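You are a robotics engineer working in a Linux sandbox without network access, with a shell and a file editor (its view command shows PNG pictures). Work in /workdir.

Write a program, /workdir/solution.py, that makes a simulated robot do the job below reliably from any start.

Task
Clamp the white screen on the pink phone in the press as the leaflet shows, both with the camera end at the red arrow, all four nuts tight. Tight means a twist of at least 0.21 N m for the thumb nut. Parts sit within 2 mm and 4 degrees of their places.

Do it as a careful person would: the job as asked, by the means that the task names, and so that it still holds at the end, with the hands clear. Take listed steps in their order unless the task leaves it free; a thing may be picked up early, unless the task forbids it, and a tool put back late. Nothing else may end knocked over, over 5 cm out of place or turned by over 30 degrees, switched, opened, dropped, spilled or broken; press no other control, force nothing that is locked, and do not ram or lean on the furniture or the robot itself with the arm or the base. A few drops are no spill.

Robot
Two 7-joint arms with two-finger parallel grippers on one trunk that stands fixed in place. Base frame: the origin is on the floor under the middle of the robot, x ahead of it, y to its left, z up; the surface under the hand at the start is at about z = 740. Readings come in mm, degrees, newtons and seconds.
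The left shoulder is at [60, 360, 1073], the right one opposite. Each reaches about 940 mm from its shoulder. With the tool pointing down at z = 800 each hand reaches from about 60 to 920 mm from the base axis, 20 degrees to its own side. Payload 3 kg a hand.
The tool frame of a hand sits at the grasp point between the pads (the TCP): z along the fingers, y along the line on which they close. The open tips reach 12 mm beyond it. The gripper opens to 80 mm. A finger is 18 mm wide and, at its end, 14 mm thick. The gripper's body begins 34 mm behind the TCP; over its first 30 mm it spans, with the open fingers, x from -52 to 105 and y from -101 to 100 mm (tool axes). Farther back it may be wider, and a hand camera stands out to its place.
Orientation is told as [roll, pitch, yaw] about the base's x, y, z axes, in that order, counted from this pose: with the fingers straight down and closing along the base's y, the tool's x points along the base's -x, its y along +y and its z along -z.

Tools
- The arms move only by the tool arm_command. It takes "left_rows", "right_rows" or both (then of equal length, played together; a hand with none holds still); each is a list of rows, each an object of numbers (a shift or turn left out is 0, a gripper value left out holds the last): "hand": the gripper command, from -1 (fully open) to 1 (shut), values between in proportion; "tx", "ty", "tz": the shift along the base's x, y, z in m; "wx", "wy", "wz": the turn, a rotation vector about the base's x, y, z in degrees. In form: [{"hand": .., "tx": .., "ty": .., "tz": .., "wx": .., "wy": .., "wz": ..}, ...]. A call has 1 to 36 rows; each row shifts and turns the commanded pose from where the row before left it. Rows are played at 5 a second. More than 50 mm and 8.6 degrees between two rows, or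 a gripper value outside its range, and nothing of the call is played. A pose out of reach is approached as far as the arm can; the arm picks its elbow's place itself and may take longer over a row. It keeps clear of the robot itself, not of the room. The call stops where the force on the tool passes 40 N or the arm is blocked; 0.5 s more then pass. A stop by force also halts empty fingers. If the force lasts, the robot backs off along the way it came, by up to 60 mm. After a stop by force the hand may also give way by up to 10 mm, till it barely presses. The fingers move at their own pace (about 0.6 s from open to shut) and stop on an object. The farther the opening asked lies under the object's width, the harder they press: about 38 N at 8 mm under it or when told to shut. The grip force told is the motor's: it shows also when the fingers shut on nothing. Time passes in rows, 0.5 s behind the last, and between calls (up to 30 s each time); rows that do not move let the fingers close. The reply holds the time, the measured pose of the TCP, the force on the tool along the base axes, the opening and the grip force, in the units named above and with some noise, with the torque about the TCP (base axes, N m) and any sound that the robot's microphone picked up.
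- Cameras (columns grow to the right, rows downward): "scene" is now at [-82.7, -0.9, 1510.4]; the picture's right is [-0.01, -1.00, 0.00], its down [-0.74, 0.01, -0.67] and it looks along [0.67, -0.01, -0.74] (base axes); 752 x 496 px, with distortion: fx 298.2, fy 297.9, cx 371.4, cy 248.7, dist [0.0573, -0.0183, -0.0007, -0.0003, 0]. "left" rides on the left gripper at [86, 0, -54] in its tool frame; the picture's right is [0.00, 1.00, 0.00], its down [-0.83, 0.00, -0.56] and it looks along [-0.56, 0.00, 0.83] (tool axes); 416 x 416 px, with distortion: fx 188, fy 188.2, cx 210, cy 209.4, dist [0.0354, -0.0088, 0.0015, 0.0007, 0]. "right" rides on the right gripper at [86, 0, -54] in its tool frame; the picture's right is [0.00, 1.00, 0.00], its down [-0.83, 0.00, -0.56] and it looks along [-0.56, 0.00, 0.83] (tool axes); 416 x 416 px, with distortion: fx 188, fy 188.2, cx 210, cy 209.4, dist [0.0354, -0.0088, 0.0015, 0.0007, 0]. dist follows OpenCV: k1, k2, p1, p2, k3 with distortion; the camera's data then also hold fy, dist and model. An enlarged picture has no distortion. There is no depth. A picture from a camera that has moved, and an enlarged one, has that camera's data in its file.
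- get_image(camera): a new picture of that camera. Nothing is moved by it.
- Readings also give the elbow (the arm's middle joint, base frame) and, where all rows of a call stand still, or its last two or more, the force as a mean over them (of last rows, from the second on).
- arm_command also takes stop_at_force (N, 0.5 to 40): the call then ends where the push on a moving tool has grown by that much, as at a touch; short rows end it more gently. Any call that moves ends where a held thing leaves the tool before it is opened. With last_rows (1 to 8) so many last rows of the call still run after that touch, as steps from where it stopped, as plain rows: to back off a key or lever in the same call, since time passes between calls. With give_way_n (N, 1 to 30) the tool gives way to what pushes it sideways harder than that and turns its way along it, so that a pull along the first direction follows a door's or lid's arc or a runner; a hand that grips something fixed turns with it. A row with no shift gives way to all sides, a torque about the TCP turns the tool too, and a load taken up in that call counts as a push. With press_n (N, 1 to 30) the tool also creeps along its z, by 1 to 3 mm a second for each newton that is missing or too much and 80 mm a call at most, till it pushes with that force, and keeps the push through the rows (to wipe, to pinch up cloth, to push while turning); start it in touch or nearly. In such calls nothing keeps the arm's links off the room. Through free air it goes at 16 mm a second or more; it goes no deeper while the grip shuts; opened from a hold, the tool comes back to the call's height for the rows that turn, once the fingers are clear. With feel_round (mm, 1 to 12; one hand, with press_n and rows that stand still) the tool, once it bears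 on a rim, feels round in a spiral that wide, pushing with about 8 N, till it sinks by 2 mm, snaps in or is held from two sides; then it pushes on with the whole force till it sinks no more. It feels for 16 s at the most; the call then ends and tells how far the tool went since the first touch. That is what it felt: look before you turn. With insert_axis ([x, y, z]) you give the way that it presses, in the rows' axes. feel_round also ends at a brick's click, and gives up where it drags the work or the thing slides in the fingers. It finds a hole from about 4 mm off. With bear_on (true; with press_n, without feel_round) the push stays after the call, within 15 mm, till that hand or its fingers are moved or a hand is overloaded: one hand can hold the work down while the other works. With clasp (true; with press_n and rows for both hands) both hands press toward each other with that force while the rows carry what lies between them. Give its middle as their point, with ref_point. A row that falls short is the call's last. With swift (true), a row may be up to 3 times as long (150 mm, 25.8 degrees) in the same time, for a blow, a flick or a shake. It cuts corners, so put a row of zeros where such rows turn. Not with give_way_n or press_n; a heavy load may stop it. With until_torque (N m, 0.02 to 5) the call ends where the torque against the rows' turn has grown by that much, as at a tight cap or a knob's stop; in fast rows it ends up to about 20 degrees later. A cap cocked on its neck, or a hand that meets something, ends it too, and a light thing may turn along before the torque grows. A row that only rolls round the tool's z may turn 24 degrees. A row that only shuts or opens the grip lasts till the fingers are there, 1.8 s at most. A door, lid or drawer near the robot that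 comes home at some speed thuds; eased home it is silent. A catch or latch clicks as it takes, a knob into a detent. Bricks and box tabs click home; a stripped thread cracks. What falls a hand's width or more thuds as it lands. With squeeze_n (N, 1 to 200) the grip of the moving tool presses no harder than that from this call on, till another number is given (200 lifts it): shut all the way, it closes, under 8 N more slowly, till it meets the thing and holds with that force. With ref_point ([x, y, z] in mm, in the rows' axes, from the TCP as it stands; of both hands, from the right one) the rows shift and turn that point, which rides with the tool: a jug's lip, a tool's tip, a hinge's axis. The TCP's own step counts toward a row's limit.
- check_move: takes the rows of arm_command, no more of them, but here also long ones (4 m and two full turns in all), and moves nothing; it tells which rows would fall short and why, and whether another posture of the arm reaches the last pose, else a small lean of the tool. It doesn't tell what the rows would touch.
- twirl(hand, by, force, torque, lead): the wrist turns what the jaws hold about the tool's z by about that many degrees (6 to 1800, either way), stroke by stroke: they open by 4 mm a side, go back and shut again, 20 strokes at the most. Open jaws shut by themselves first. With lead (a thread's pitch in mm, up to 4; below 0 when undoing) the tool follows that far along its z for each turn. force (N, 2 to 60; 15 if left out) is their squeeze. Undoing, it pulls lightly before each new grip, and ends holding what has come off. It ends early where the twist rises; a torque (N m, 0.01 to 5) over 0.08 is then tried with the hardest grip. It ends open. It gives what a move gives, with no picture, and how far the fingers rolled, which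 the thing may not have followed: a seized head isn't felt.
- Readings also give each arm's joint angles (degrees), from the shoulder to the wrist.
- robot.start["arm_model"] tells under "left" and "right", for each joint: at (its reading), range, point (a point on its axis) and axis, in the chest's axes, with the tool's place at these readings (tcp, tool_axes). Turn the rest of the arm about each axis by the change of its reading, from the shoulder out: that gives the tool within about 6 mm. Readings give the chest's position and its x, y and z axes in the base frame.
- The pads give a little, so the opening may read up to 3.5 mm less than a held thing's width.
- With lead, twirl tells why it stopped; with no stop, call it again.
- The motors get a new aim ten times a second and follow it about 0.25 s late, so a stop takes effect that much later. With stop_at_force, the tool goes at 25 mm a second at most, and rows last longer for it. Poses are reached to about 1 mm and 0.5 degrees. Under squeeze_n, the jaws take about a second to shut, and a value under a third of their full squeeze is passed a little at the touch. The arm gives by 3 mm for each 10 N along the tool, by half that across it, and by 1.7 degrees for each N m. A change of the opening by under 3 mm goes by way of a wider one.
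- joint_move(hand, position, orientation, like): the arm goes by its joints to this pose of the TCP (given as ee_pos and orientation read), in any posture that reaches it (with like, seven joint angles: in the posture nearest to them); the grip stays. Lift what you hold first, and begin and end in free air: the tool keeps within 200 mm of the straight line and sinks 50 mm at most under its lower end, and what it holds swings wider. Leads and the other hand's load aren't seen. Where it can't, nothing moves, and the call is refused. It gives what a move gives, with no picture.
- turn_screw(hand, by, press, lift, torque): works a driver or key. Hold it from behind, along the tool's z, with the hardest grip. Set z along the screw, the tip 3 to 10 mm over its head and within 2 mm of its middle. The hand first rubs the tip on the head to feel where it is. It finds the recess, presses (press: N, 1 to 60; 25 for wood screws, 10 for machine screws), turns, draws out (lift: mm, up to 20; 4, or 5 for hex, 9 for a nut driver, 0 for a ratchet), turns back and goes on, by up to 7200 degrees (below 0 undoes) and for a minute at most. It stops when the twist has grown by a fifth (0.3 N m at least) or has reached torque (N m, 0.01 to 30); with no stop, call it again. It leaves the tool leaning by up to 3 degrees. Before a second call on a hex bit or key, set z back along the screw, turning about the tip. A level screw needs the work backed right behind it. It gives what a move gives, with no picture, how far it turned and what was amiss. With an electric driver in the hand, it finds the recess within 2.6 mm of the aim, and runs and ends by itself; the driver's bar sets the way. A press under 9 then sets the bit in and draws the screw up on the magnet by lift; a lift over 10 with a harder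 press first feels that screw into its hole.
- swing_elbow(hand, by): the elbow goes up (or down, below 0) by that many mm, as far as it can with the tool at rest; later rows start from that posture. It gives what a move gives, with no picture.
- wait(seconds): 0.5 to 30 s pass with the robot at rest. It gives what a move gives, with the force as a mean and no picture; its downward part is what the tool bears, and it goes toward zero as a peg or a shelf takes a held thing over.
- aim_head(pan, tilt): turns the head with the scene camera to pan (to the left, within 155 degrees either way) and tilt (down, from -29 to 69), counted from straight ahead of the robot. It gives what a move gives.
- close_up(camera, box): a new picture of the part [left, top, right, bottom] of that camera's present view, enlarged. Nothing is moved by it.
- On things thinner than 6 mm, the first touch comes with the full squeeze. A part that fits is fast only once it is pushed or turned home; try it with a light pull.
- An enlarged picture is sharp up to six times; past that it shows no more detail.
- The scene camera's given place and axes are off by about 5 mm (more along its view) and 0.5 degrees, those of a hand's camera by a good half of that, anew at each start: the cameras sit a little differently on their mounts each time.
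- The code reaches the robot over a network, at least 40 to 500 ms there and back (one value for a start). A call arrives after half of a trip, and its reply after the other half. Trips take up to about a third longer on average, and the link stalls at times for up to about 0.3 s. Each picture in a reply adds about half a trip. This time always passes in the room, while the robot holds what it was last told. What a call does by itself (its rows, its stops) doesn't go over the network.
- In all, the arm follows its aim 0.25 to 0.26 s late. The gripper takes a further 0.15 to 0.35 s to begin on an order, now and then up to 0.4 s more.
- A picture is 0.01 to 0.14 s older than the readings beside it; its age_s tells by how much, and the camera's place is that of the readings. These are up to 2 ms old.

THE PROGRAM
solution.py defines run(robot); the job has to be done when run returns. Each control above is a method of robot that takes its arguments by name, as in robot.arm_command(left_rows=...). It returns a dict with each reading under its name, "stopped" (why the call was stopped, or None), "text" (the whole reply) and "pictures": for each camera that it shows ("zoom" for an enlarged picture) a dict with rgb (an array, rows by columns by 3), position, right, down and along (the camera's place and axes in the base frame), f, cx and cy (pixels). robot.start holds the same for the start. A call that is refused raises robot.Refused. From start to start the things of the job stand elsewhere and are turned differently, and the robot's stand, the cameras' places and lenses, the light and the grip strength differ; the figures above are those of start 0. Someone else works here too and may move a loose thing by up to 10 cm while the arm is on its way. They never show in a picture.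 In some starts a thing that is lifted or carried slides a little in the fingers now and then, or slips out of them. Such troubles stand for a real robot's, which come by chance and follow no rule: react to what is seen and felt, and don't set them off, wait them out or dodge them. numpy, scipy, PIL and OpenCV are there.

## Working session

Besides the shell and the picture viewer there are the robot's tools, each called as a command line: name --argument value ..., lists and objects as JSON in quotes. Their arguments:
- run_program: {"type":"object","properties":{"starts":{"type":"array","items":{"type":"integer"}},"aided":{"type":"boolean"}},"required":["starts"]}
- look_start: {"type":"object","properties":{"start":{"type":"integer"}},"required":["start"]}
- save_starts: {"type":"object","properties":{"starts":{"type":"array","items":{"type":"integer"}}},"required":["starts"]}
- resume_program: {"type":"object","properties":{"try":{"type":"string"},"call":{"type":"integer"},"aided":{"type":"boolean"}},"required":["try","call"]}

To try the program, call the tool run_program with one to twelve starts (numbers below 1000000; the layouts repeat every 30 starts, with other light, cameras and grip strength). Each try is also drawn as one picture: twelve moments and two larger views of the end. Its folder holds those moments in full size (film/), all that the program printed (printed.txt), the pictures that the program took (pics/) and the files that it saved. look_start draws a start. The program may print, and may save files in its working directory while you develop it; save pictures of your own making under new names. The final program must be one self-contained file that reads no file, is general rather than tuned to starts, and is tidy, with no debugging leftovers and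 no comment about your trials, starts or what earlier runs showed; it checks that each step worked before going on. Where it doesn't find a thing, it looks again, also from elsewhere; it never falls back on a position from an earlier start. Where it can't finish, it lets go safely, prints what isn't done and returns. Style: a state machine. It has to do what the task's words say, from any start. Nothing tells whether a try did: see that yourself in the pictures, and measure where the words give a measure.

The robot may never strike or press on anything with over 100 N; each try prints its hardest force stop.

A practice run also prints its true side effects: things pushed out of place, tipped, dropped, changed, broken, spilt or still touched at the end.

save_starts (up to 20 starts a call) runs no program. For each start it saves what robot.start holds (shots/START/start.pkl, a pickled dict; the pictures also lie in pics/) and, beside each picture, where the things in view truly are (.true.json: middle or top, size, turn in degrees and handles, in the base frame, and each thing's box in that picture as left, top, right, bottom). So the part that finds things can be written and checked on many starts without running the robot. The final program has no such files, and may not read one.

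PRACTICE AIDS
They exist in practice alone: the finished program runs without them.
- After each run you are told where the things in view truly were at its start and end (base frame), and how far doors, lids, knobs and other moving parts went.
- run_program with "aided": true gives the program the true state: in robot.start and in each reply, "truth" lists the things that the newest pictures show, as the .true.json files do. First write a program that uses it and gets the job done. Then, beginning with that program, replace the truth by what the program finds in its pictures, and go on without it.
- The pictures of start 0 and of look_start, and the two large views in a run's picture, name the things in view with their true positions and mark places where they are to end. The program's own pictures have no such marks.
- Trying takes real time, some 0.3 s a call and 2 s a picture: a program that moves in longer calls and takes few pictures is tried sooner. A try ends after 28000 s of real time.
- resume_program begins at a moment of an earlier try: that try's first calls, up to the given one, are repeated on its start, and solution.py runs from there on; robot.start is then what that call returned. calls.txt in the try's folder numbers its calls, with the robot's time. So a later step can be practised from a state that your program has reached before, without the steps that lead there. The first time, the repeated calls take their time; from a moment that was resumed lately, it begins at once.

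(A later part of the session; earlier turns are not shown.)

```bash
cd /workdir; ls runs/003_start0/pics/*.png; head -30 runs/003_start0/printed.txt; cat > dev/mont.py <<'E'
import cv2, sys, numpy as np, os
def mont(files,out,cols=3,size=None,rot=False):
    ims=[]
    for f in files:
        im=cv2.imread(f)
        if size: im=cv2.resize(im,(size*im.shape[1]//im.shape[0],size),interpolation=cv2.INTER_CUBIC)
        cv2.putText(im,os.path.basename(f)[:-4],(5,18),0,0.55,(0,255,255),2)
        ims.append(im)
    H=max(i.shape[0] for i in ims); W=max(i.shape[1] for i in ims)
    rows=(len(ims)+cols-1)//cols
    M=np.zeros((rows*H,cols*W,3),np.uint8)
    for k,i in enumerate(ims):
        M[k//cols*H:k//cols*H+i.shape[0],k%cols*W:k%cols*W+i.shape[1]]=i
    cv2.imwrite(out,M)
if __name__=='__main__':
    mont(sys.argv[3:],'/workdir/pics/m.png',int(sys.argv[1]),int(sys.argv[2]) or None)
E
python3 dev/mont.py 3 520 $(ls runs/003_start0/pics/*.png | tail -n +5 | head -9)
```

```text
runs/003_start0/pics/000_left.png
runs/003_start0/pics/000_right.png
runs/003_start0/pics/000_scene.png
runs/003_start0/pics/003_zoom.png
runs/003_start0/pics/006_left.png
runs/003_start0/pics/007_zoom.png
runs/003_start0/pics/009_left.png
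runs/003_start0/pics/011_left.png
runs/003_start0/pics/014_left.png
runs/003_start0/pics/015_left.png
runs/003_start0/pics/016_zoom.png
runs/003_start0/pics/017_left.png
runs/003_start0/pics/018_zoom.png
runs/003_start0/pics/019_left.png
runs/003_start0/pics/020_zoom.png
runs/003_start0/pics/022_left.png
runs/003_start0/pics/023_zoom.png
runs/003_start0/pics/024_left.png
runs/003_start0/pics/025_zoom.png
runs/003_start0/pics/028_right.png
runs/003_start0/pics/029_zoom.png
runs/003_start0/pics/030_right.png
go [580, -400, 1071] None -> t 1.4 [581.1, -399.2, 1071.7] [0.2, 0.0, 0.1] F [-0.2, 0.5, 0.5] T [-0.06, -0.01, -0.01] w 80.2 0.1 J [-0.7, -4.2, -3.6, 123.4, -0.1, 60.8, -4.3] stop None []
t: 1.4
left_ee_pos: [581.6, 221.1, 997.4]
left_orientation: [0.0, 0.0, 0.0]
left_force: [-1.0, 0.4, 0.0]
left_ft_torque: [0.03, 0.0, 0.03]
left_width: 80.0
left_grasp_force: 0.0
left_joint angles: [9.5, 3.6, 5.5, 125.6, -0.4, 50.8, 15.2]
left_elbow: [158.7, 337.1, 1384.5]
right_ee_pos: [581.1, -399.2, 1071.7]
right_orientation: [0.2, 0.0, 0.1]
right_force: [-0.2, 0.5, 0.5]
right_ft_torque: [-0.06, -0.01, -0.01]
right_width: 80.2
right_grasp_force: 0.1
right_joint angles: [-0.7, -4.2, -3.6, 123.4, -0.1, 60.8, -4.3]
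right_elbow: [118.7, -366.4, 1396.5]
right joints allow a turn about the tool's z of: [120.0, -200.0]
chest position: [-0.2, 0.1, 1073.1]
chest axes: [[1.0, 0.0, 0.0], [0.0, 1.0, -0.0002], [0.0, 0.0002, 1.0]]
head pan, tilt: [-0.6, 47.8]
go [580, 400, 1000] None -> t 2.8 [577.8, 399.5, 1000.2] [-0.2, 0.0, -0.1] F [0.2, -0.6, -0.6] T [0.04, -0.04, 0.01] w 80.0 0.1 J [-0.5, 0.1, -3.9, 129.5, 0.3, 50.4, -4.7] stop None []
go [700, 20, 1000] [0, -25, 0] -> t 5.3 [703.8, 20.6, 1002.4] [0.1, -24.9, 0.5] F [0.1, 0.0, 0.0] T [-0.05, 0.01, -0.03] w 80.0 0.0 J [26.1, 26.0, 3.4, 99.6, -24.2, 34.8, 47.0] stop None []
go [700, 0, 900] [0, 34, 0] -> t 7.6 [698.7, 4.6, 918.0] [-0.1, 21.9, -0.2] F [-0.2, 0.1, -0.1] T [-0.01, 0.02, 0.03] w 80.0 0.0 J [22.4, 69.9, 13.1, 27.9, -1.9, 102.1, 28.9] stop None []
go [700, 0, 860] [0, 0, 0] -> t 9.1 [700.0, -0.8, 860.5] [-0.2, 0.1, -0.2] F [0.3, -0.6, 0.2] T [-0.01, -0.05, 0.04] w 80.0 0.0 J [22.4, 47.6, 9.4, 78.9, -8.2, 54.1, 33.4] stop None []
go [540, 30, 820] [0, 0, 0] -> t 10.6 [538.8, 33.3, 821.4] [0.1, -0.5, 0.3] F [0.8, -0.9, 0.9] T [0.0, 0.05, -0.02] w 80.0 0.1 J [24.4, 28.3, 9.5, 120.8, -9.4, 31.2, 41.3] stop None []
go [680, 185, 840] [0, 0, 0] -> t 13.1 [681.0, 181.6, 839.8] [0.1, 0.3, 0.0] F [-0.6, 0.6, 0.1] T [-0.02, 0.0, 0.0] w 80.0 0.1 J [9.2, 34.9, 7.3, 104.9, -6.4, 41.0, 20.1] stop None []
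go [740, -220, 840] [0, 0, 0] -> t 15.8 [740.1, -221.1, 840.5] [-0.1, 0.1, -0.1] F [-0.7, 0.0, 0.6] T [0.05, 0.02, 0.02] w 80.2 0.0 J [10.1, 41.9, 1.8, 91.9, -1.7, 46.4, 12.6] stop None []
Traceback (most recent call last):
```

View /workdir/pics/m.png

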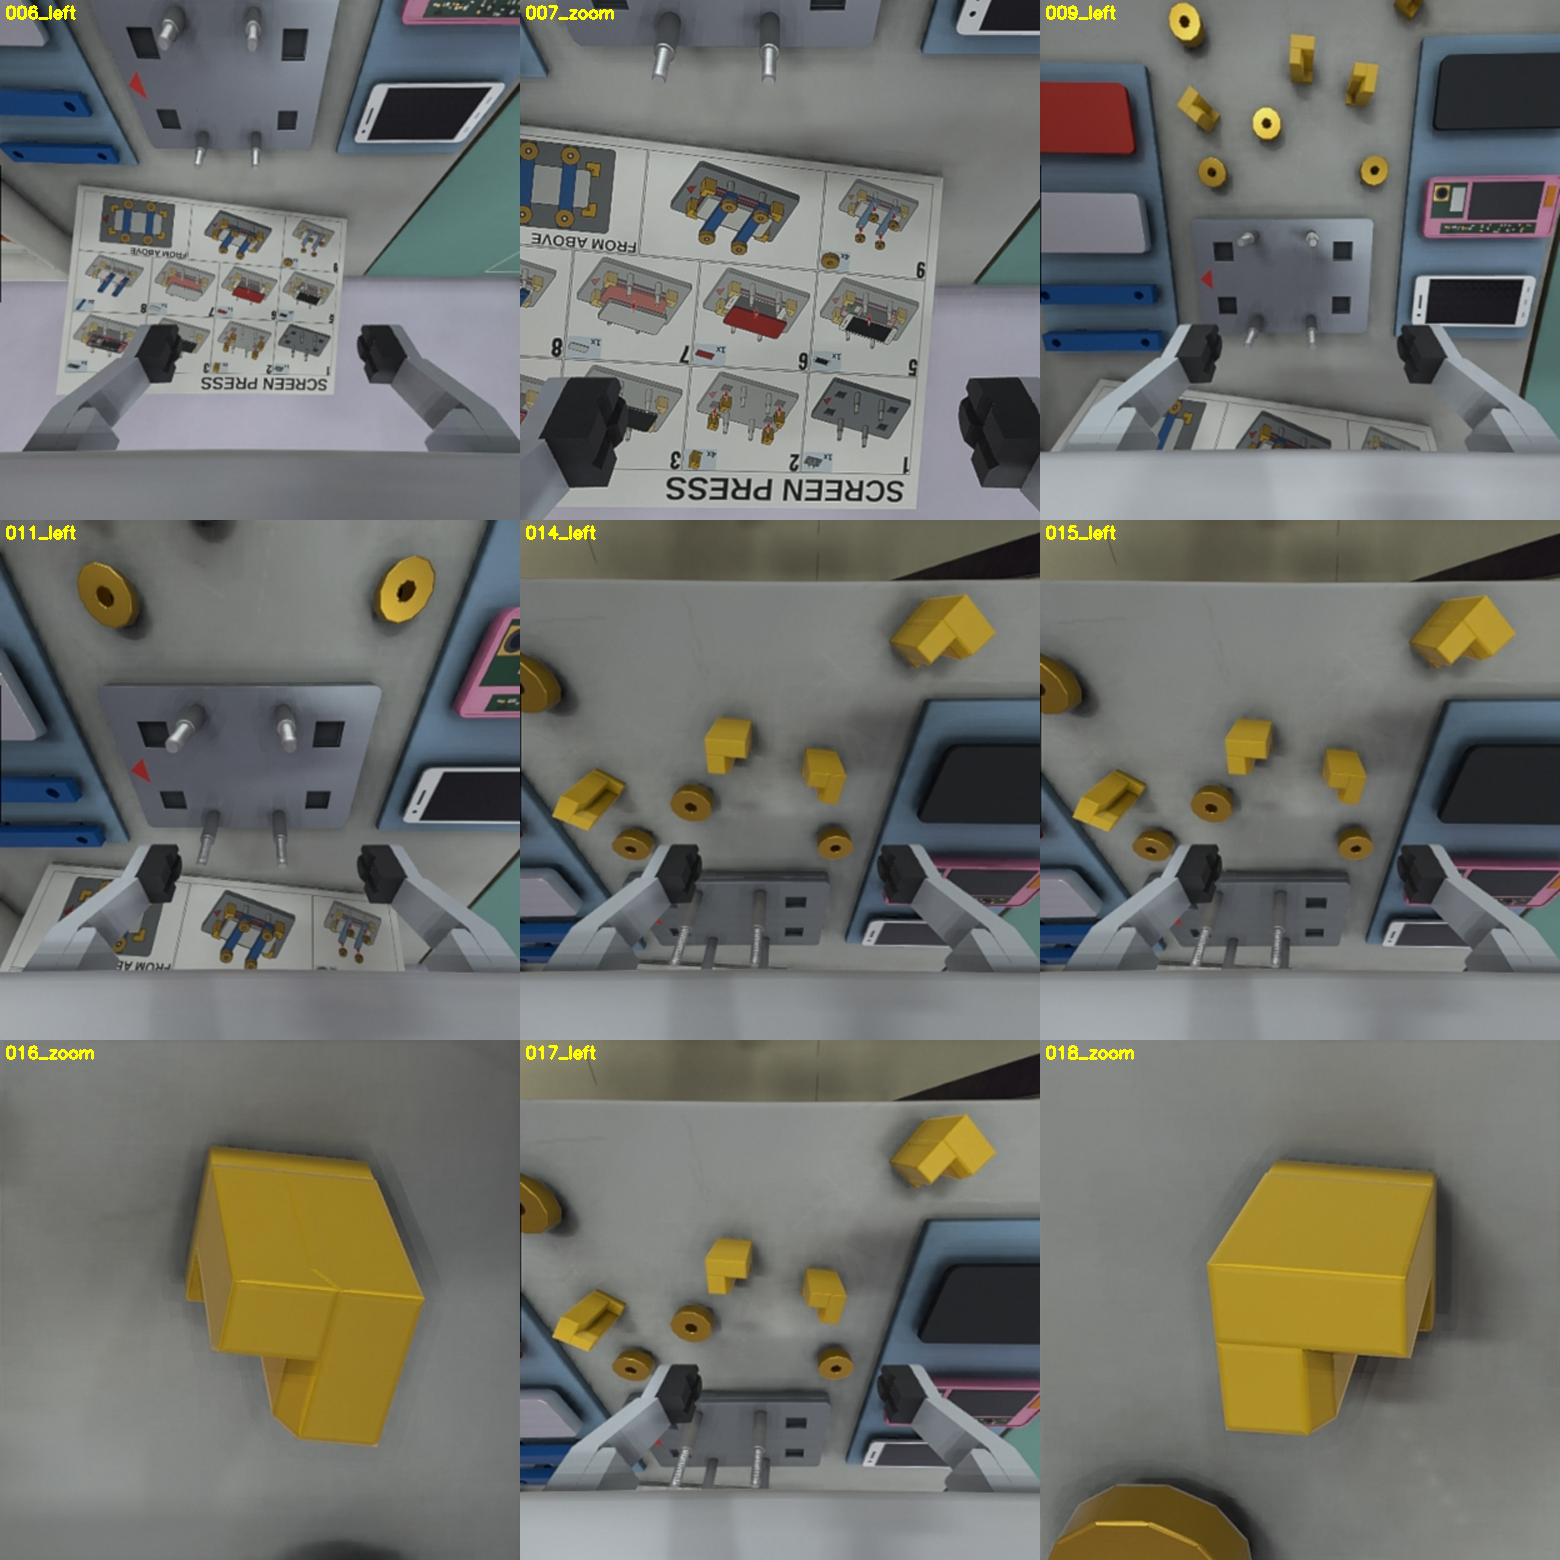

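```bash
cd /workdir; python3 dev/mont.py 3 520 runs/003_start0/pics/{020_zoom,022_left,023_zoom,025_zoom,028_right,029_zoom}.png
```

```text
(no output)
```

View /workdir/pics/m.png

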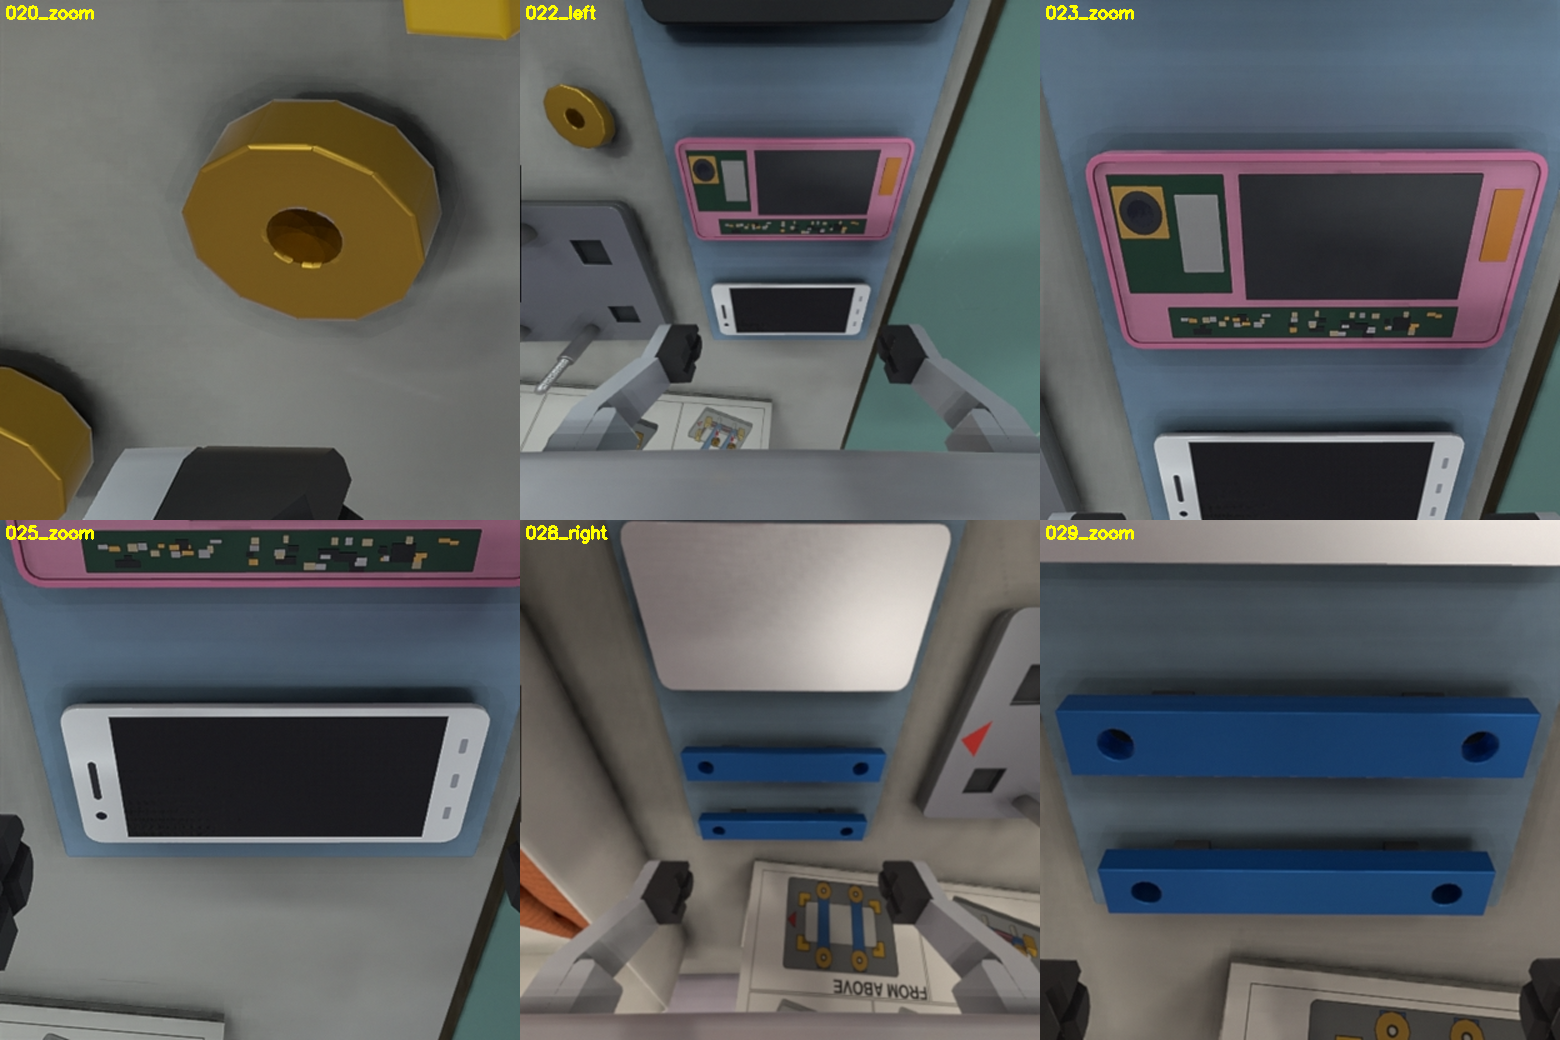

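View /workdir/runs/003_start0/pics/003_zoom.png

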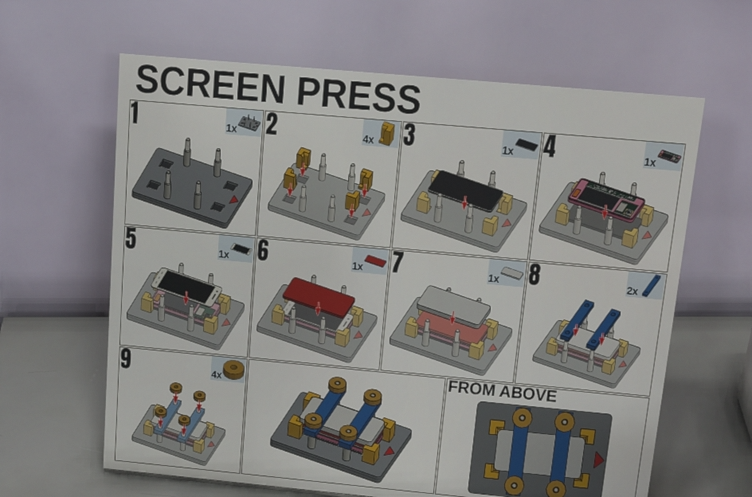

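```bash
cd /workdir; python3 - <<'E'
import json,pickle
for s in range(10):
    d=pickle.load(open(f'shots/{s}/start.pkl','rb'))
    print('---',s,d['left_ee_pos'],d['right_ee_pos'],d['left_orientation'],d['head pan, tilt'],d['chest position'],[ (c,round(p['f']),p['position'].round(0).tolist(),p['rgb'].shape) for c,p in d['pictures'].items()])
    T={}
    for c in ['scene','left','right']:
        for t in json.load(open(f'shots/{s}/pics/000_{c}.true.json'))['things']:
            T[(t['name'],tuple(t['centre']))]=t
    print('; '.join(f"{k[0].split()[-1] if 'pad' not in k[0] else k[0].split()[0]} {[int(x) for x in k[1]]} {int(t['yaw'])}" for k,t in T.items()))
E
```

```text
--- 0 [581.6, 221.1, 997.5] [579.9, -221.2, 1071.1] [0.0, 0.0, 0.0] [-0.6, 47.8] [-0.2, -0.1, 1073.1] [('scene', 298, [-83.0, -1.0, 1510.0], (496, 752, 3)), ('right', 188, [494.0, -222.0, 1125.0], (416, 416, 3)), ('left', 188, [496.0, 221.0, 1051.0], (416, 416, 3))]
stop [532, 54, 755] 84; stop [551, -94, 755] -130; stop [461, 97, 755] 145; stop [512, 1, 755] 175; black [540, 185, 757] -90; body [640, 185, 759] -90; screen [740, 185, 756] -90; red [559, -220, 757] -91; plate [654, -221, 760] -91; bar [729, -222, 760] -91; bar [784, -222, 760] -91; nut [603, 73, 747] 0; nut [561, -33, 747] 164; nut [482, -101, 747] 77; nut [604, -89, 747] -59; board [640, 185, 747] -90
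--- 1 [603.3, 218.7, 1011.7] [526.1, -152.1, 1056.8] [0.0, 0.0, 0.0] [1.5, 49.4] [-0.3, 0.1, 1072.9] [('scene', 380, [-84.0, 2.0, 1508.0], (496, 752, 3)), ('right', 188, [440.0, -153.0, 1110.0], (416, 416, 3)), ('left', 188, [518.0, 218.0, 1066.0], (416, 416, 3))]
stop [506, -85, 755] 66; stop [435, 44, 755] -43; stop [401, -63, 755] 80; stop [446, -3, 755] 17; black [459, 239, 757] -89; body [559, 240, 759] -89; screen [659, 241, 756] -89; red [518, -203, 757] -90; plate [613, -203, 760] -90; bar [688, -203, 760] -90; bar [743, -203, 760] -90; nut [466, 93, 747] -75; nut [562, 97, 747] -68; nut [504, -6, 747] -79; nut [564, 7, 747] -87; board [559, 240, 747] -89
--- 2 [532.7, 169.5, 1058.2] [603.4, -279.8, 1047.1] [0.0, 0.0, 0.0] [-0.9, 47.6] [-0.1, 0.2, 1073.0] [('scene', 378, [-83.0, -1.0, 1511.0], (496, 752, 3)), ('right', 188, [518.0, -279.0, 1101.0], (416, 416, 3)), ('left', 188, [446.0, 170.0, 1112.0], (416, 416, 3))]
stop [477, -237, 755] -43; stop [618, -69, 755] 9; stop [512, -25, 755] 34; stop [479, 25, 755] 68; black [537, 199, 757] -90; body [637, 198, 759] -90; screen [737, 198, 756] -90; red [574, -237, 757] -88; plate [669, -235, 760] -88; bar [744, -232, 760] -88; bar [799, -231, 760] -88; nut [532, 22, 747] -92; nut [602, 26, 747] -70; nut [504, -93, 747] 40; nut [572, -97, 747] -71; board [674, -234, 747] -88
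--- 3 [562.9, 312.9, 1067.7] [529.7, -162.5, 1019.6] [0.0, 0.0, 0.0] [7.6, 50.5] [-0.1, -0.0, 1072.9] [('scene', 310, [-86.0, 10.0, 1507.0], (496, 752, 3)), ('right', 188, [444.0, -162.0, 1073.0], (416, 416, 3)), ('left', 188, [476.0, 314.0, 1122.0], (416, 416, 3))]
stop [417, -52, 755] 21; stop [771, 26, 755] 164; stop [422, -197, 755] -12; stop [441, 111, 755] 175; black [495, 228, 757] -89; body [595, 229, 759] -89; screen [695, 230, 756] -89; red [524, -190, 757] -89; plate [619, -189, 760] -89; bar [694, -188, 760] -89; bar [749, -188, 760] -89; nut [517, 114, 747] -153; nut [536, 58, 747] -80; nut [503, 11, 747] -82; nut [531, -74, 747] -100; board [624, -189, 747] -89
--- 4 [627.0, 294.0, 1074.7] [498.1, -152.8, 1010.8] [0.0, 0.0, 0.0] [0.5, 50.3] [-0.1, -0.0, 1073.2] [('scene', 302, [-85.0, 1.0, 1507.0], (496, 752, 3)), ('right', 188, [411.0, -154.0, 1065.0], (416, 416, 3)), ('left', 188, [542.0, 293.0, 1128.0], (416, 416, 3))]
stop [725, 116, 755] -37; stop [466, 125, 755] 154; stop [418, 115, 755] 89; stop [376, -33, 755] 71; black [440, 235, 757] -90; body [540, 235, 759] -90; screen [640, 235, 756] -90; red [477, -165, 757] -93; plate [572, -169, 760] -93; bar [647, -173, 760] -93; bar [702, -175, 760] -93; nut [514, 119, 747] 11; nut [441, 63, 747] -89; nut [496, 18, 747] -110; nut [423, -49, 747] 165; board [577, -169, 747] -93
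--- 5 [669.4, 167.9, 983.4] [454.7, -342.0, 1003.8] [0.0, 0.0, 0.0] [-12.4, 49.8] [-0.0, -0.0, 1073.1] [('scene', 323, [-86.0, -17.0, 1508.0], (496, 752, 3)), ('right', 188, [368.0, -341.0, 1057.0], (416, 416, 3)), ('left', 188, [583.0, 168.0, 1037.0], (416, 416, 3))]
stop [409, -171, 755] 65; stop [432, -90, 755] 14; stop [510, -144, 755] 16; stop [727, -291, 755] 61; black [416, 95, 757] -91; body [516, 93, 759] -91; screen [616, 91, 756] -91; red [423, -327, 757] -85; plate [518, -319, 760] -85; bar [593, -313, 760] -85; bar [648, -309, 760] -85; nut [410, -38, 747] 179; nut [467, -35, 747] -53; nut [505, -96, 747] -30; nut [467, -198, 747] 7; board [523, -319, 747] -85
--- 6 [614.5, 218.4, 1072.5] [497.8, -271.7, 1010.8] [0.0, 0.0, 0.0] [-10.0, 48.9] [0.1, 0.1, 1072.9] [('scene', 300, [-85.0, -14.0, 1509.0], (496, 752, 3)), ('right', 188, [412.0, -271.0, 1065.0], (416, 416, 3)), ('left', 188, [528.0, 219.0, 1126.0], (416, 416, 3))]
stop [770, 105, 755] -101; stop [476, 26, 755] 153; stop [431, -17, 755] -117; stop [410, -211, 755] -150; black [490, 135, 757] -90; body [590, 135, 759] -90; screen [690, 135, 756] -90; red [494, -282, 757] -92; plate [589, -285, 760] -92; bar [664, -288, 760] -92; bar [719, -290, 760] -92; nut [522, 25, 747] -103; nut [550, -43, 747] 55; nut [563, -126, 747] -106; nut [511, -137, 747] 118; board [594, -286, 747] -92
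--- 7 [659.4, 110.8, 1064.5] [498.1, -255.5, 1001.3] [0.0, 0.0, 0.0] [-1.3, 50.3] [-0.1, -0.1, 1073.0] [('scene', 356, [-85.0, -2.0, 1507.0], (496, 752, 3)), ('right', 188, [411.0, -256.0, 1055.0], (416, 416, 3)), ('left', 188, [573.0, 110.0, 1118.0], (416, 416, 3))]
stop [436, -148, 755] -76; stop [543, 16, 755] -34; stop [410, -50, 755] 139; stop [477, -122, 755] -82; black [476, 141, 757] -88; body [576, 144, 759] -88; screen [676, 147, 756] -88; red [463, -292, 757] -85; plate [558, -283, 760] -85; bar [632, -277, 760] -85; bar [687, -272, 760] -85; nut [443, 3, 747] 107; nut [536, -78, 747] -113; nut [464, -66, 747] -5; nut [560, -156, 747] -68; board [563, -283, 747] -85
--- 8 [532.8, 131.9, 1052.2] [457.3, -316.7, 1030.9] [0.0, 0.0, 0.0] [-2.4, 47.4] [0.2, -0.2, 1072.9] [('scene', 315, [-82.0, -3.0, 1511.0], (496, 752, 3)), ('right', 188, [372.0, -317.0, 1085.0], (416, 416, 3)), ('left', 188, [447.0, 132.0, 1106.0], (416, 416, 3))]
stop [594, -170, 755] 50; stop [471, -87, 755] 22; stop [506, 17, 755] -87; stop [528, -161, 755] 25; black [512, 145, 757] -93; body [611, 139, 759] -93; screen [711, 133, 756] -93; red [574, -283, 757] -88; plate [669, -280, 760] -88; bar [744, -278, 760] -88; bar [799, -276, 760] -88; nut [505, -42, 747] -168; nut [564, -3, 747] 113; nut [562, -65, 747] -154; nut [613, -75, 747] -88; board [611, 139, 747] -93
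--- 9 [619.6, 178.6, 1054.8] [528.3, -214.8, 996.1] [0.0, 0.0, 0.0] [-11.0, 52.1] [-0.2, -0.1, 1073.0] [('scene', 278, [-88.0, -15.0, 1504.0], (496, 752, 3)), ('right', 188, [442.0, -215.0, 1050.0], (416, 416, 3)), ('left', 188, [534.0, 179.0, 1109.0], (416, 416, 3))]
stop [413, 40, 755] -85; stop [434, -6, 755] -178; stop [379, -109, 755] 15; stop [385, -152, 755] 6; black [407, 181, 757] -90; body [507, 180, 759] -90; screen [607, 180, 756] -90; red [443, -255, 757] -90; plate [538, -256, 760] -90; bar [613, -256, 760] -90; bar [668, -256, 760] -90; nut [487, -1, 747] -105; nut [467, 70, 747] 47; nut [435, -144, 747] 32; nut [445, -85, 747] -52; board [543, -256, 747] -90
```

```bash
cd /workdir; cat > dev/lib0.py <<'E'
import numpy as np, cv2, math, pickle
from scipy.spatial.transform import Rotation as Rot
R0=np.diag([-1.,1.,-1.])
class Bot:
    def __init__(s,robot):
        s.robot=robot; s.r=robot.start; s.shots=[]
    def pos(s,h): return np.array(s.r[h+'_ee_pos'],float)
    def rot(s,h): return Rot.from_euler('xyz',s.r[h+'_orientation'],degrees=True)
    def rows(s,h,p=None,o=None,hand=None,step=45.,ang=8.):
        p=s.pos(h) if p is None else np.array(p,float)
        q=s.rot(h) if o is None else Rot.from_euler('xyz',o,degrees=True)
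        d=p-s.pos(h); w=(q*s.rot(h).inv()).as_rotvec(degrees=True)
        n=max(1,math.ceil(np.linalg.norm(d)/step),math.ceil(np.linalg.norm(w)/ang))
        row=dict(tx=d[0]/n/1000,ty=d[1]/n/1000,tz=d[2]/n/1000,wx=w[0]/n,wy=w[1]/n,wz=w[2]/n)
        if hand is not None: row['hand']=hand
        return [dict(row) for _ in range(n)]
    def go(s,h,p=None,o=None,hand=None,step=45.,ang=8.,rest=2,**kw):
        rows=s.rows(h,p,o,hand,step,ang)+[{'tx':0}]*rest
        s.r=s.robot.arm_command(**{h+'_rows':rows},**kw)
        s.show(h,f'go {p} {o}')
        return s.r
    def cmd(s,h,rows,tag='',**kw):
        s.r=s.robot.arm_command(**{h+'_rows':rows},**kw)
        s.show(h,tag)
        return s.r
    def wait(s,h,t=1.):
        s.r=s.robot.wait(seconds=t); s.show(h,'   wait')
    def show(s,h,tag=''):
        r=s.r
        print(tag,'->','t',r['t'],r[h+'_ee_pos'],r[h+'_orientation'],'F',r[h+'_force'],'T',r[h+'_ft_torque'],'w',r[h+'_width'],r[h+'_grasp_force'],'J',r[h+'_joint angles'],'stop',r['stopped'])
    def cam(s,h):
        R=s.rot(h).as_matrix()@R0
        return dict(position=s.pos(h)+R@[86,0,-54],right=R@[0,1,0],down=R@[-.827,0,-.562],along=R@[-.562,0,.827],f=188,cx=210,cy=209)
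    def keep(s,h,r,key,tag):
        s.shots.append(dict(tag=tag,hand=h,pic=r['pictures'][key],pos=r.get(h+'_ee_pos',s.r[h+'_ee_pos']),ori=r.get(h+'_orientation',s.r[h+'_orientation']),width=r.get(h+'_width')))
    def snap(s,h,tag=''):
        r=s.robot.get_image(camera=h); s.keep(h,r,h,tag)
    def zoom(s,h,pt,half,tag=''):
        c=s.cam(h)
        d=np.array(pt)-c['position']; z=d@c['along']
        u=c['cx']+c['f']*(d@c['right'])/z; v=c['cy']+c['f']*(d@c['down'])/z
        hp=min(207,max(35,half*c['f']/z))
        u=np.clip(u,hp,416-hp); v=np.clip(v,hp,416-hp)
        r=s.robot.close_up(camera=h,box=[int(u-hp),int(v-hp),int(u+hp),int(v+hp)])
        s.keep(h,r,'zoom',tag)
        return r
    def save(s):
        pickle.dump(s.shots,open('shots.pkl','wb'))
E
cat dev/lib0.py > solution.py; cat >> solution.py <<'E'
def run(robot):
    b=Bot(robot)
    b.go('right',[580,-400,1071]); b.wait('right')
    C=np.array([700,-10,752.])
    for p,o in [([700,-10,880],[0,0,0]),([700,-40,880],[0,0,-90]),([690,20,880],[0,0,90]),([640,-10,880],[0,20,0]),([640,-10,840],[0,-20,0]),([690,-10,860],[20,0,0]),([690,-10,860],[-20,0,0])]:
        b.go('left',p,o); b.wait('left'); b.go('left',p,o,rest=1); b.wait('left')
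        b.snap('left','full')
        r=b.zoom('left',C,110,'base')
        for sx in (-1,1):
            for sy in (-1,1):
                b.zoom('left',C+[sx*38,sy*48,15],50,'quad')
    print(r['text'])
    b.save()
E
```

```text
(no output)
```

run_program --starts '[0]' --aided true

```text
start 0: the program ran to its end; ended at 58 s after 72 calls; force stops 0; side effects: none; picture: runs/004_start0/film.png
truly, at the start (base frame, mm): corner stop middle [532.0, 54.0, 755.0], turned 84.0 degrees; corner stop middle [551.0, -94.0, 755.0], turned -130.0 degrees; corner stop middle [461.0, 97.0, 755.0], turned 145.0 degrees; corner stop middle [512.0, 1.0, 755.0], turned 175.0 degrees; black rubber pad middle [540.0, 185.0, 757.0], turned -90.0 degrees; pink phone body middle [640.0, 185.0, 759.0], turned -90.0 degrees; white phone screen middle [740.0, 185.0, 756.0], turned -90.0 degrees; red rubber pad middle [559.0, -220.0, 757.0], turned -91.0 degrees; pressure plate middle [654.0, -221.0, 760.0], turned -91.0 degrees; clamp bar middle [729.0, -222.0, 760.0], turned -91.0 degrees; clamp bar middle [784.0, -222.0, 760.0], turned -91.0 degrees; thumb nut middle [603.0, 73.0, 747.0], turned 0.0 degrees; thumb nut middle [561.0, -33.0, 747.0], turned 164.0 degrees; thumb nut middle [482.0, -101.0, 747.0], turned 77.0 degrees; thumb nut middle [604.0, -89.0, 747.0], turned -59.0 degrees; phone parts board middle [640.0, 185.0, 747.0], turned -90.0 degrees
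truly, at the end (base frame, mm): corner stop middle [532.0, 54.0, 755.0], turned 84.0 degrees; corner stop middle [551.0, -94.0, 755.0], turned -130.0 degrees; corner stop middle [461.0, 97.0, 755.0], turned 145.0 degrees; corner stop middle [512.0, 1.0, 755.0], turned 175.0 degrees; black rubber pad middle [540.0, 185.0, 757.0], turned -90.0 degrees; pink phone body middle [640.0, 185.0, 759.0], turned -90.0 degrees; white phone screen middle [740.0, 185.0, 756.0], turned -90.0 degrees; red rubber pad middle [559.0, -220.0, 757.0], turned -91.0 degrees; pressure plate middle [654.0, -221.0, 760.0], turned -91.0 degrees; clamp bar middle [729.0, -222.0, 760.0], turned -91.0 degrees; clamp bar middle [784.0, -222.0, 760.0], turned -91.0 degrees; thumb nut middle [603.0, 73.0, 747.0], turned 0.0 degrees; thumb nut middle [561.0, -33.0, 747.0], turned 164.0 degrees; thumb nut middle [482.0, -101.0, 747.0], turned 77.0 degrees; thumb nut middle [604.0, -89.0, 747.0], turned -59.0 degrees; press base middle [715.0, -20.0, 775.0], turned -90.0 degrees
, 20, 0] -> t 35.1 [639.7, -10.3, 880.1] [0.2, 20.2, 0.3] F [0.2, 0.2, -0.2] T [-0.02, -0.01, -0.01] w 80.0 0.0 J [22.5, 49.0, 11.0, 71.4, 1.9, 77.6, 30.6] stop None
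   wait -> t 36.7 [639.7, -10.4, 880.1] [0.2, 20.2, 0.3] F [0.9, 0.2, -0.7] T [0.04, 0.02, -0.04] w 80.0 0.0 J [22.5, 49.0, 11.0, 71.4, 1.9, 77.6, 30.6] stop None
go [640, -10, 840] [0, -20, 0] -> t 39.6 [639.4, -10.1, 840.0] [0.1, -20.1, -0.2] F [0.6, 0.1, -0.1] T [0.02, -0.01, -0.03] w 80.0 0.0 J [37.0, 36.7, -4.7, 107.0, -23.4, 21.1, 54.2] stop None
   wait -> t 41.1 [639.3, -10.1, 840.0] [0.1, -20.0, -0.2] F [0.7, 0.3, 0.8] T [-0.02, -0.02, 0.01] w 80.0 0.1 J [37.0, 36.7, -4.7, 107.0, -23.3, 21.1, 54.2] stop None
go [640, -10, 840] [0, -20, 0] -> t 42.1 [640.4, -10.2, 839.8] [0.1, -20.0, -0.2] F [-0.5, 0.7, -0.3] T [0.01, -0.01, 0.01] w 80.0 0.1 J [36.9, 36.8, -4.6, 106.8, -23.3, 21.2, 54.1] stop None
   wait -> t 43.7 [640.3, -10.1, 839.8] [0.1, -20.0, -0.2] F [0.5, -0.3, 0.2] T [0.01, -0.01, 0.02] w 80.0 0.0 J [36.9, 36.8, -4.6, 106.8, -23.3, 21.2, 54.1] stop None
go [690, -10, 860] [20, 0, 0] -> t 46.2 [688.4, -11.0, 860.4] [20.0, -0.2, 0.0] F [-0.3, 0.1, 0.7] T [0.02, 0.04, -0.01] w 80.0 0.0 J [35.5, 54.8, -1.6, 64.1, -15.9, 73.2, 40.7] stop None
   wait -> t 47.7 [688.5, -11.0, 860.5] [20.0, -0.2, 0.0] F [-0.1, -0.1, 0.3] T [0.01, 0.03, 0.0] w 80.0 0.0 J [35.5, 54.8, -1.6, 64.1, -15.9, 73.2, 40.8] stop None
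go [690, -10, 860] [20, 0, 0] -> t 48.7 [690.8, -9.9, 859.6] [20.0, -0.2, 0.0] F [-0.3, 0.1, 0.2] T [0.02, 0.02, 0.02] w 80.0 0.0 J [35.4, 55.3, -1.6, 63.4, -15.9, 73.4, 40.6] stop None
   wait -> t 50.3 [690.7, -10.0, 859.8] [20.0, -0.2, 0.0] F [0.3, 0.0, -0.3] T [0.02, -0.02, 0.0] w 80.0 0.0 J [35.4, 55.3, -1.6, 63.4, -15.9, 73.4, 40.6] stop None
go [690, -10, 860] [-20, 0, 0] -> t 53.2 [690.6, -10.0, 860.4] [-19.9, 0.3, -0.2] F [-0.9, -0.1, -0.1] T [0.02, -0.07, 0.06] w 80.0 0.1 J [12.9, 44.5, 18.0, 90.1, 8.9, 38.9, 18.4] stop None
   wait -> t 54.8 [690.4, -9.6, 860.2] [-19.9, 0.3, -0.2] F [0.6, -0.7, -0.2] T [0.0, -0.01, 0.0] w 80.0 0.0 J [12.8, 44.5, 18.0, 90.2, 8.9, 38.9, 18.3] stop None
go [690, -10, 860] [-20, 0, 0] -> t 55.8 [690.3, -9.7, 860.4] [-19.9, -0.2, 0.4] F [0.3, 0.0, 0.1] T [0.01, 0.01, 0.03] w 80.0 0.1 J [13.0, 44.2, 17.9, 90.8, 8.9, 37.9, 18.7] stop None
   wait -> t 57.3 [690.3, -9.6, 860.2] [-19.9, -0.2, 0.3] F [1.0, 0.8, -0.8] T [0.02, 0.06, 0.02] w 80.0 0.1 J [13.0, 44.2, 17.9, 90.8, 8.9, 37.9, 18.7] stop None
1.86 times; it has an f, cx and cy of its own
```

```bash
cd /workdir; cut -c1-110 runs/004_start0/printed.txt | head -32; ls runs/004_start0; python3 dev/mont.py 3 520 $(ls runs/004_start0/pics/*zoom.png | awk 'NR%5==1')
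```

```text
go [580, -400, 1071] None -> t 1.8 [581.9, -399.4, 1071.3] [0.0, 0.0, 0.0] F [-0.2, 0.2, 0.3] T [-0.04, 0.0, 0
   wait -> t 3.4 [581.9, -399.1, 1071.3] [0.0, 0.0, 0.0] F [0.0, 0.8, -0.1] T [0.02, -0.03, 0.0] w 80.2 0.2 J 
go [700, -10, 880] [0, 0, 0] -> t 5.8 [700.7, -10.5, 877.5] [0.0, 0.0, 0.0] F [0.6, 0.1, -0.1] T [0.02, 0.04, 
   wait -> t 7.3 [700.8, -10.4, 877.8] [0.0, 0.0, 0.0] F [-1.1, -0.2, 0.8] T [0.01, 0.03, 0.0] w 80.0 0.0 J [2
go [700, -10, 880] [0, 0, 0] -> t 8.3 [700.0, -9.3, 881.1] [0.0, 0.0, 0.0] F [-0.2, 0.0, 0.3] T [0.01, 0.06, -
   wait -> t 9.9 [700.0, -9.4, 881.0] [0.0, 0.0, 0.0] F [0.0, -1.1, 0.4] T [0.01, -0.02, -0.05] w 80.0 0.2 J [
go [700, -40, 880] [0, 0, -90] -> t 14.0 [699.4, -40.6, 880.0] [0.2, 0.0, -90.1] F [0.6, 0.5, -1.0] T [-0.01, 
   wait -> t 15.6 [699.3, -40.6, 880.0] [0.2, 0.0, -90.0] F [-0.1, 0.5, 0.2] T [0.0, 0.04, -0.01] w 80.0 0.1 J
go [700, -40, 880] [0, 0, -90] -> t 16.5 [699.9, -40.7, 880.3] [-0.4, 0.0, -90.1] F [0.2, -0.9, -0.6] T [0.0, 
   wait -> t 18.1 [700.0, -40.6, 880.4] [-0.3, 0.0, -90.0] F [-0.2, -0.2, -0.3] T [0.0, -0.04, 0.0] w 80.0 0.1
go [690, 20, 880] [0, 0, 90] -> t 24.4 [690.3, 19.5, 880.4] [-0.1, 0.1, 89.9] F [0.3, -0.1, -0.2] T [0.0, 0.0,
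   wait -> t 25.9 [690.3, 19.5, 880.3] [-0.1, 0.1, 89.9] F [0.7, 0.0, -0.8] T [0.02, -0.03, 0.03] w 80.0 0.1 J
go [690, 20, 880] [0, 0, 90] -> t 26.9 [690.3, 19.5, 880.3] [-0.1, 0.1, 89.9] F [-0.4, 0.8, 1.1] T [-0.03, -0.
   wait -> t 28.5 [690.3, 19.6, 880.3] [-0.1, 0.1, 89.9] F [-0.2, 0.8, 0.6] T [0.02, 0.02, -0.01] w 80.0 0.0 J
go [640, -10, 880] [0, 20, 0] -> t 32.6 [640.6, -8.9, 880.5] [0.2, 19.7, 0.3] F [0.1, -0.2, -0.1] T [0.02, -0.
   wait -> t 34.1 [640.6, -8.8, 880.7] [0.2, 19.7, 0.3] F [0.0, -0.5, 0.1] T [-0.01, -0.04, 0.02] w 80.0 0.0 J
go [640, -10, 880] [0, 20, 0] -> t 35.1 [639.7, -10.3, 880.1] [0.2, 20.2, 0.3] F [0.2, 0.2, -0.2] T [-0.02, -0
   wait -> t 36.7 [639.7, -10.4, 880.1] [0.2, 20.2, 0.3] F [0.9, 0.2, -0.7] T [0.04, 0.02, -0.04] w 80.0 0.0 J
go [640, -10, 840] [0, -20, 0] -> t 39.6 [639.4, -10.1, 840.0] [0.1, -20.1, -0.2] F [0.6, 0.1, -0.1] T [0.02, 
   wait -> t 41.1 [639.3, -10.1, 840.0] [0.1, -20.0, -0.2] F [0.7, 0.3, 0.8] T [-0.02, -0.02, 0.01] w 80.0 0.1
go [640, -10, 840] [0, -20, 0] -> t 42.1 [640.4, -10.2, 839.8] [0.1, -20.0, -0.2] F [-0.5, 0.7, -0.3] T [0.01,
   wait -> t 43.7 [640.3, -10.1, 839.8] [0.1, -20.0, -0.2] F [0.5, -0.3, 0.2] T [0.01, -0.01, 0.02] w 80.0 0.0
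go [690, -10, 860] [20, 0, 0] -> t 46.2 [688.4, -11.0, 860.4] [20.0, -0.2, 0.0] F [-0.3, 0.1, 0.7] T [0.02, 0.
   wait -> t 47.7 [688.5, -11.0, 860.5] [20.0, -0.2, 0.0] F [-0.1, -0.1, 0.3] T [0.01, 0.03, 0.0] w 80.0 0.0 J
go [690, -10, 860] [20, 0, 0] -> t 48.7 [690.8, -9.9, 859.6] [20.0, -0.2, 0.0] F [-0.3, 0.1, 0.2] T [0.02, 0.0
   wait -> t 50.3 [690.7, -10.0, 859.8] [20.0, -0.2, 0.0] F [0.3, 0.0, -0.3] T [0.02, -0.02, 0.0] w 80.0 0.0 J
go [690, -10, 860] [-20, 0, 0] -> t 53.2 [690.6, -10.0, 860.4] [-19.9, 0.3, -0.2] F [-0.9, -0.1, -0.1] T [0.02
   wait -> t 54.8 [690.4, -9.6, 860.2] [-19.9, 0.3, -0.2] F [0.6, -0.7, -0.2] T [0.0, -0.01, 0.0] w 80.0 0.0 J
go [690, -10, 860] [-20, 0, 0] -> t 55.8 [690.3, -9.7, 860.4] [-19.9, -0.2, 0.4] F [0.3, 0.0, 0.1] T [0.01, 0.
   wait -> t 57.3 [690.3, -9.6, 860.2] [-19.9, -0.2, 0.3] F [1.0, 0.8, -0.8] T [0.02, 0.06, 0.02] w 80.0 0.1 J
1.86 times; it has an f, cx and cy of its own
calls.txt
film
film.png
pics
printed.txt
shots.pkl
solution.py
```

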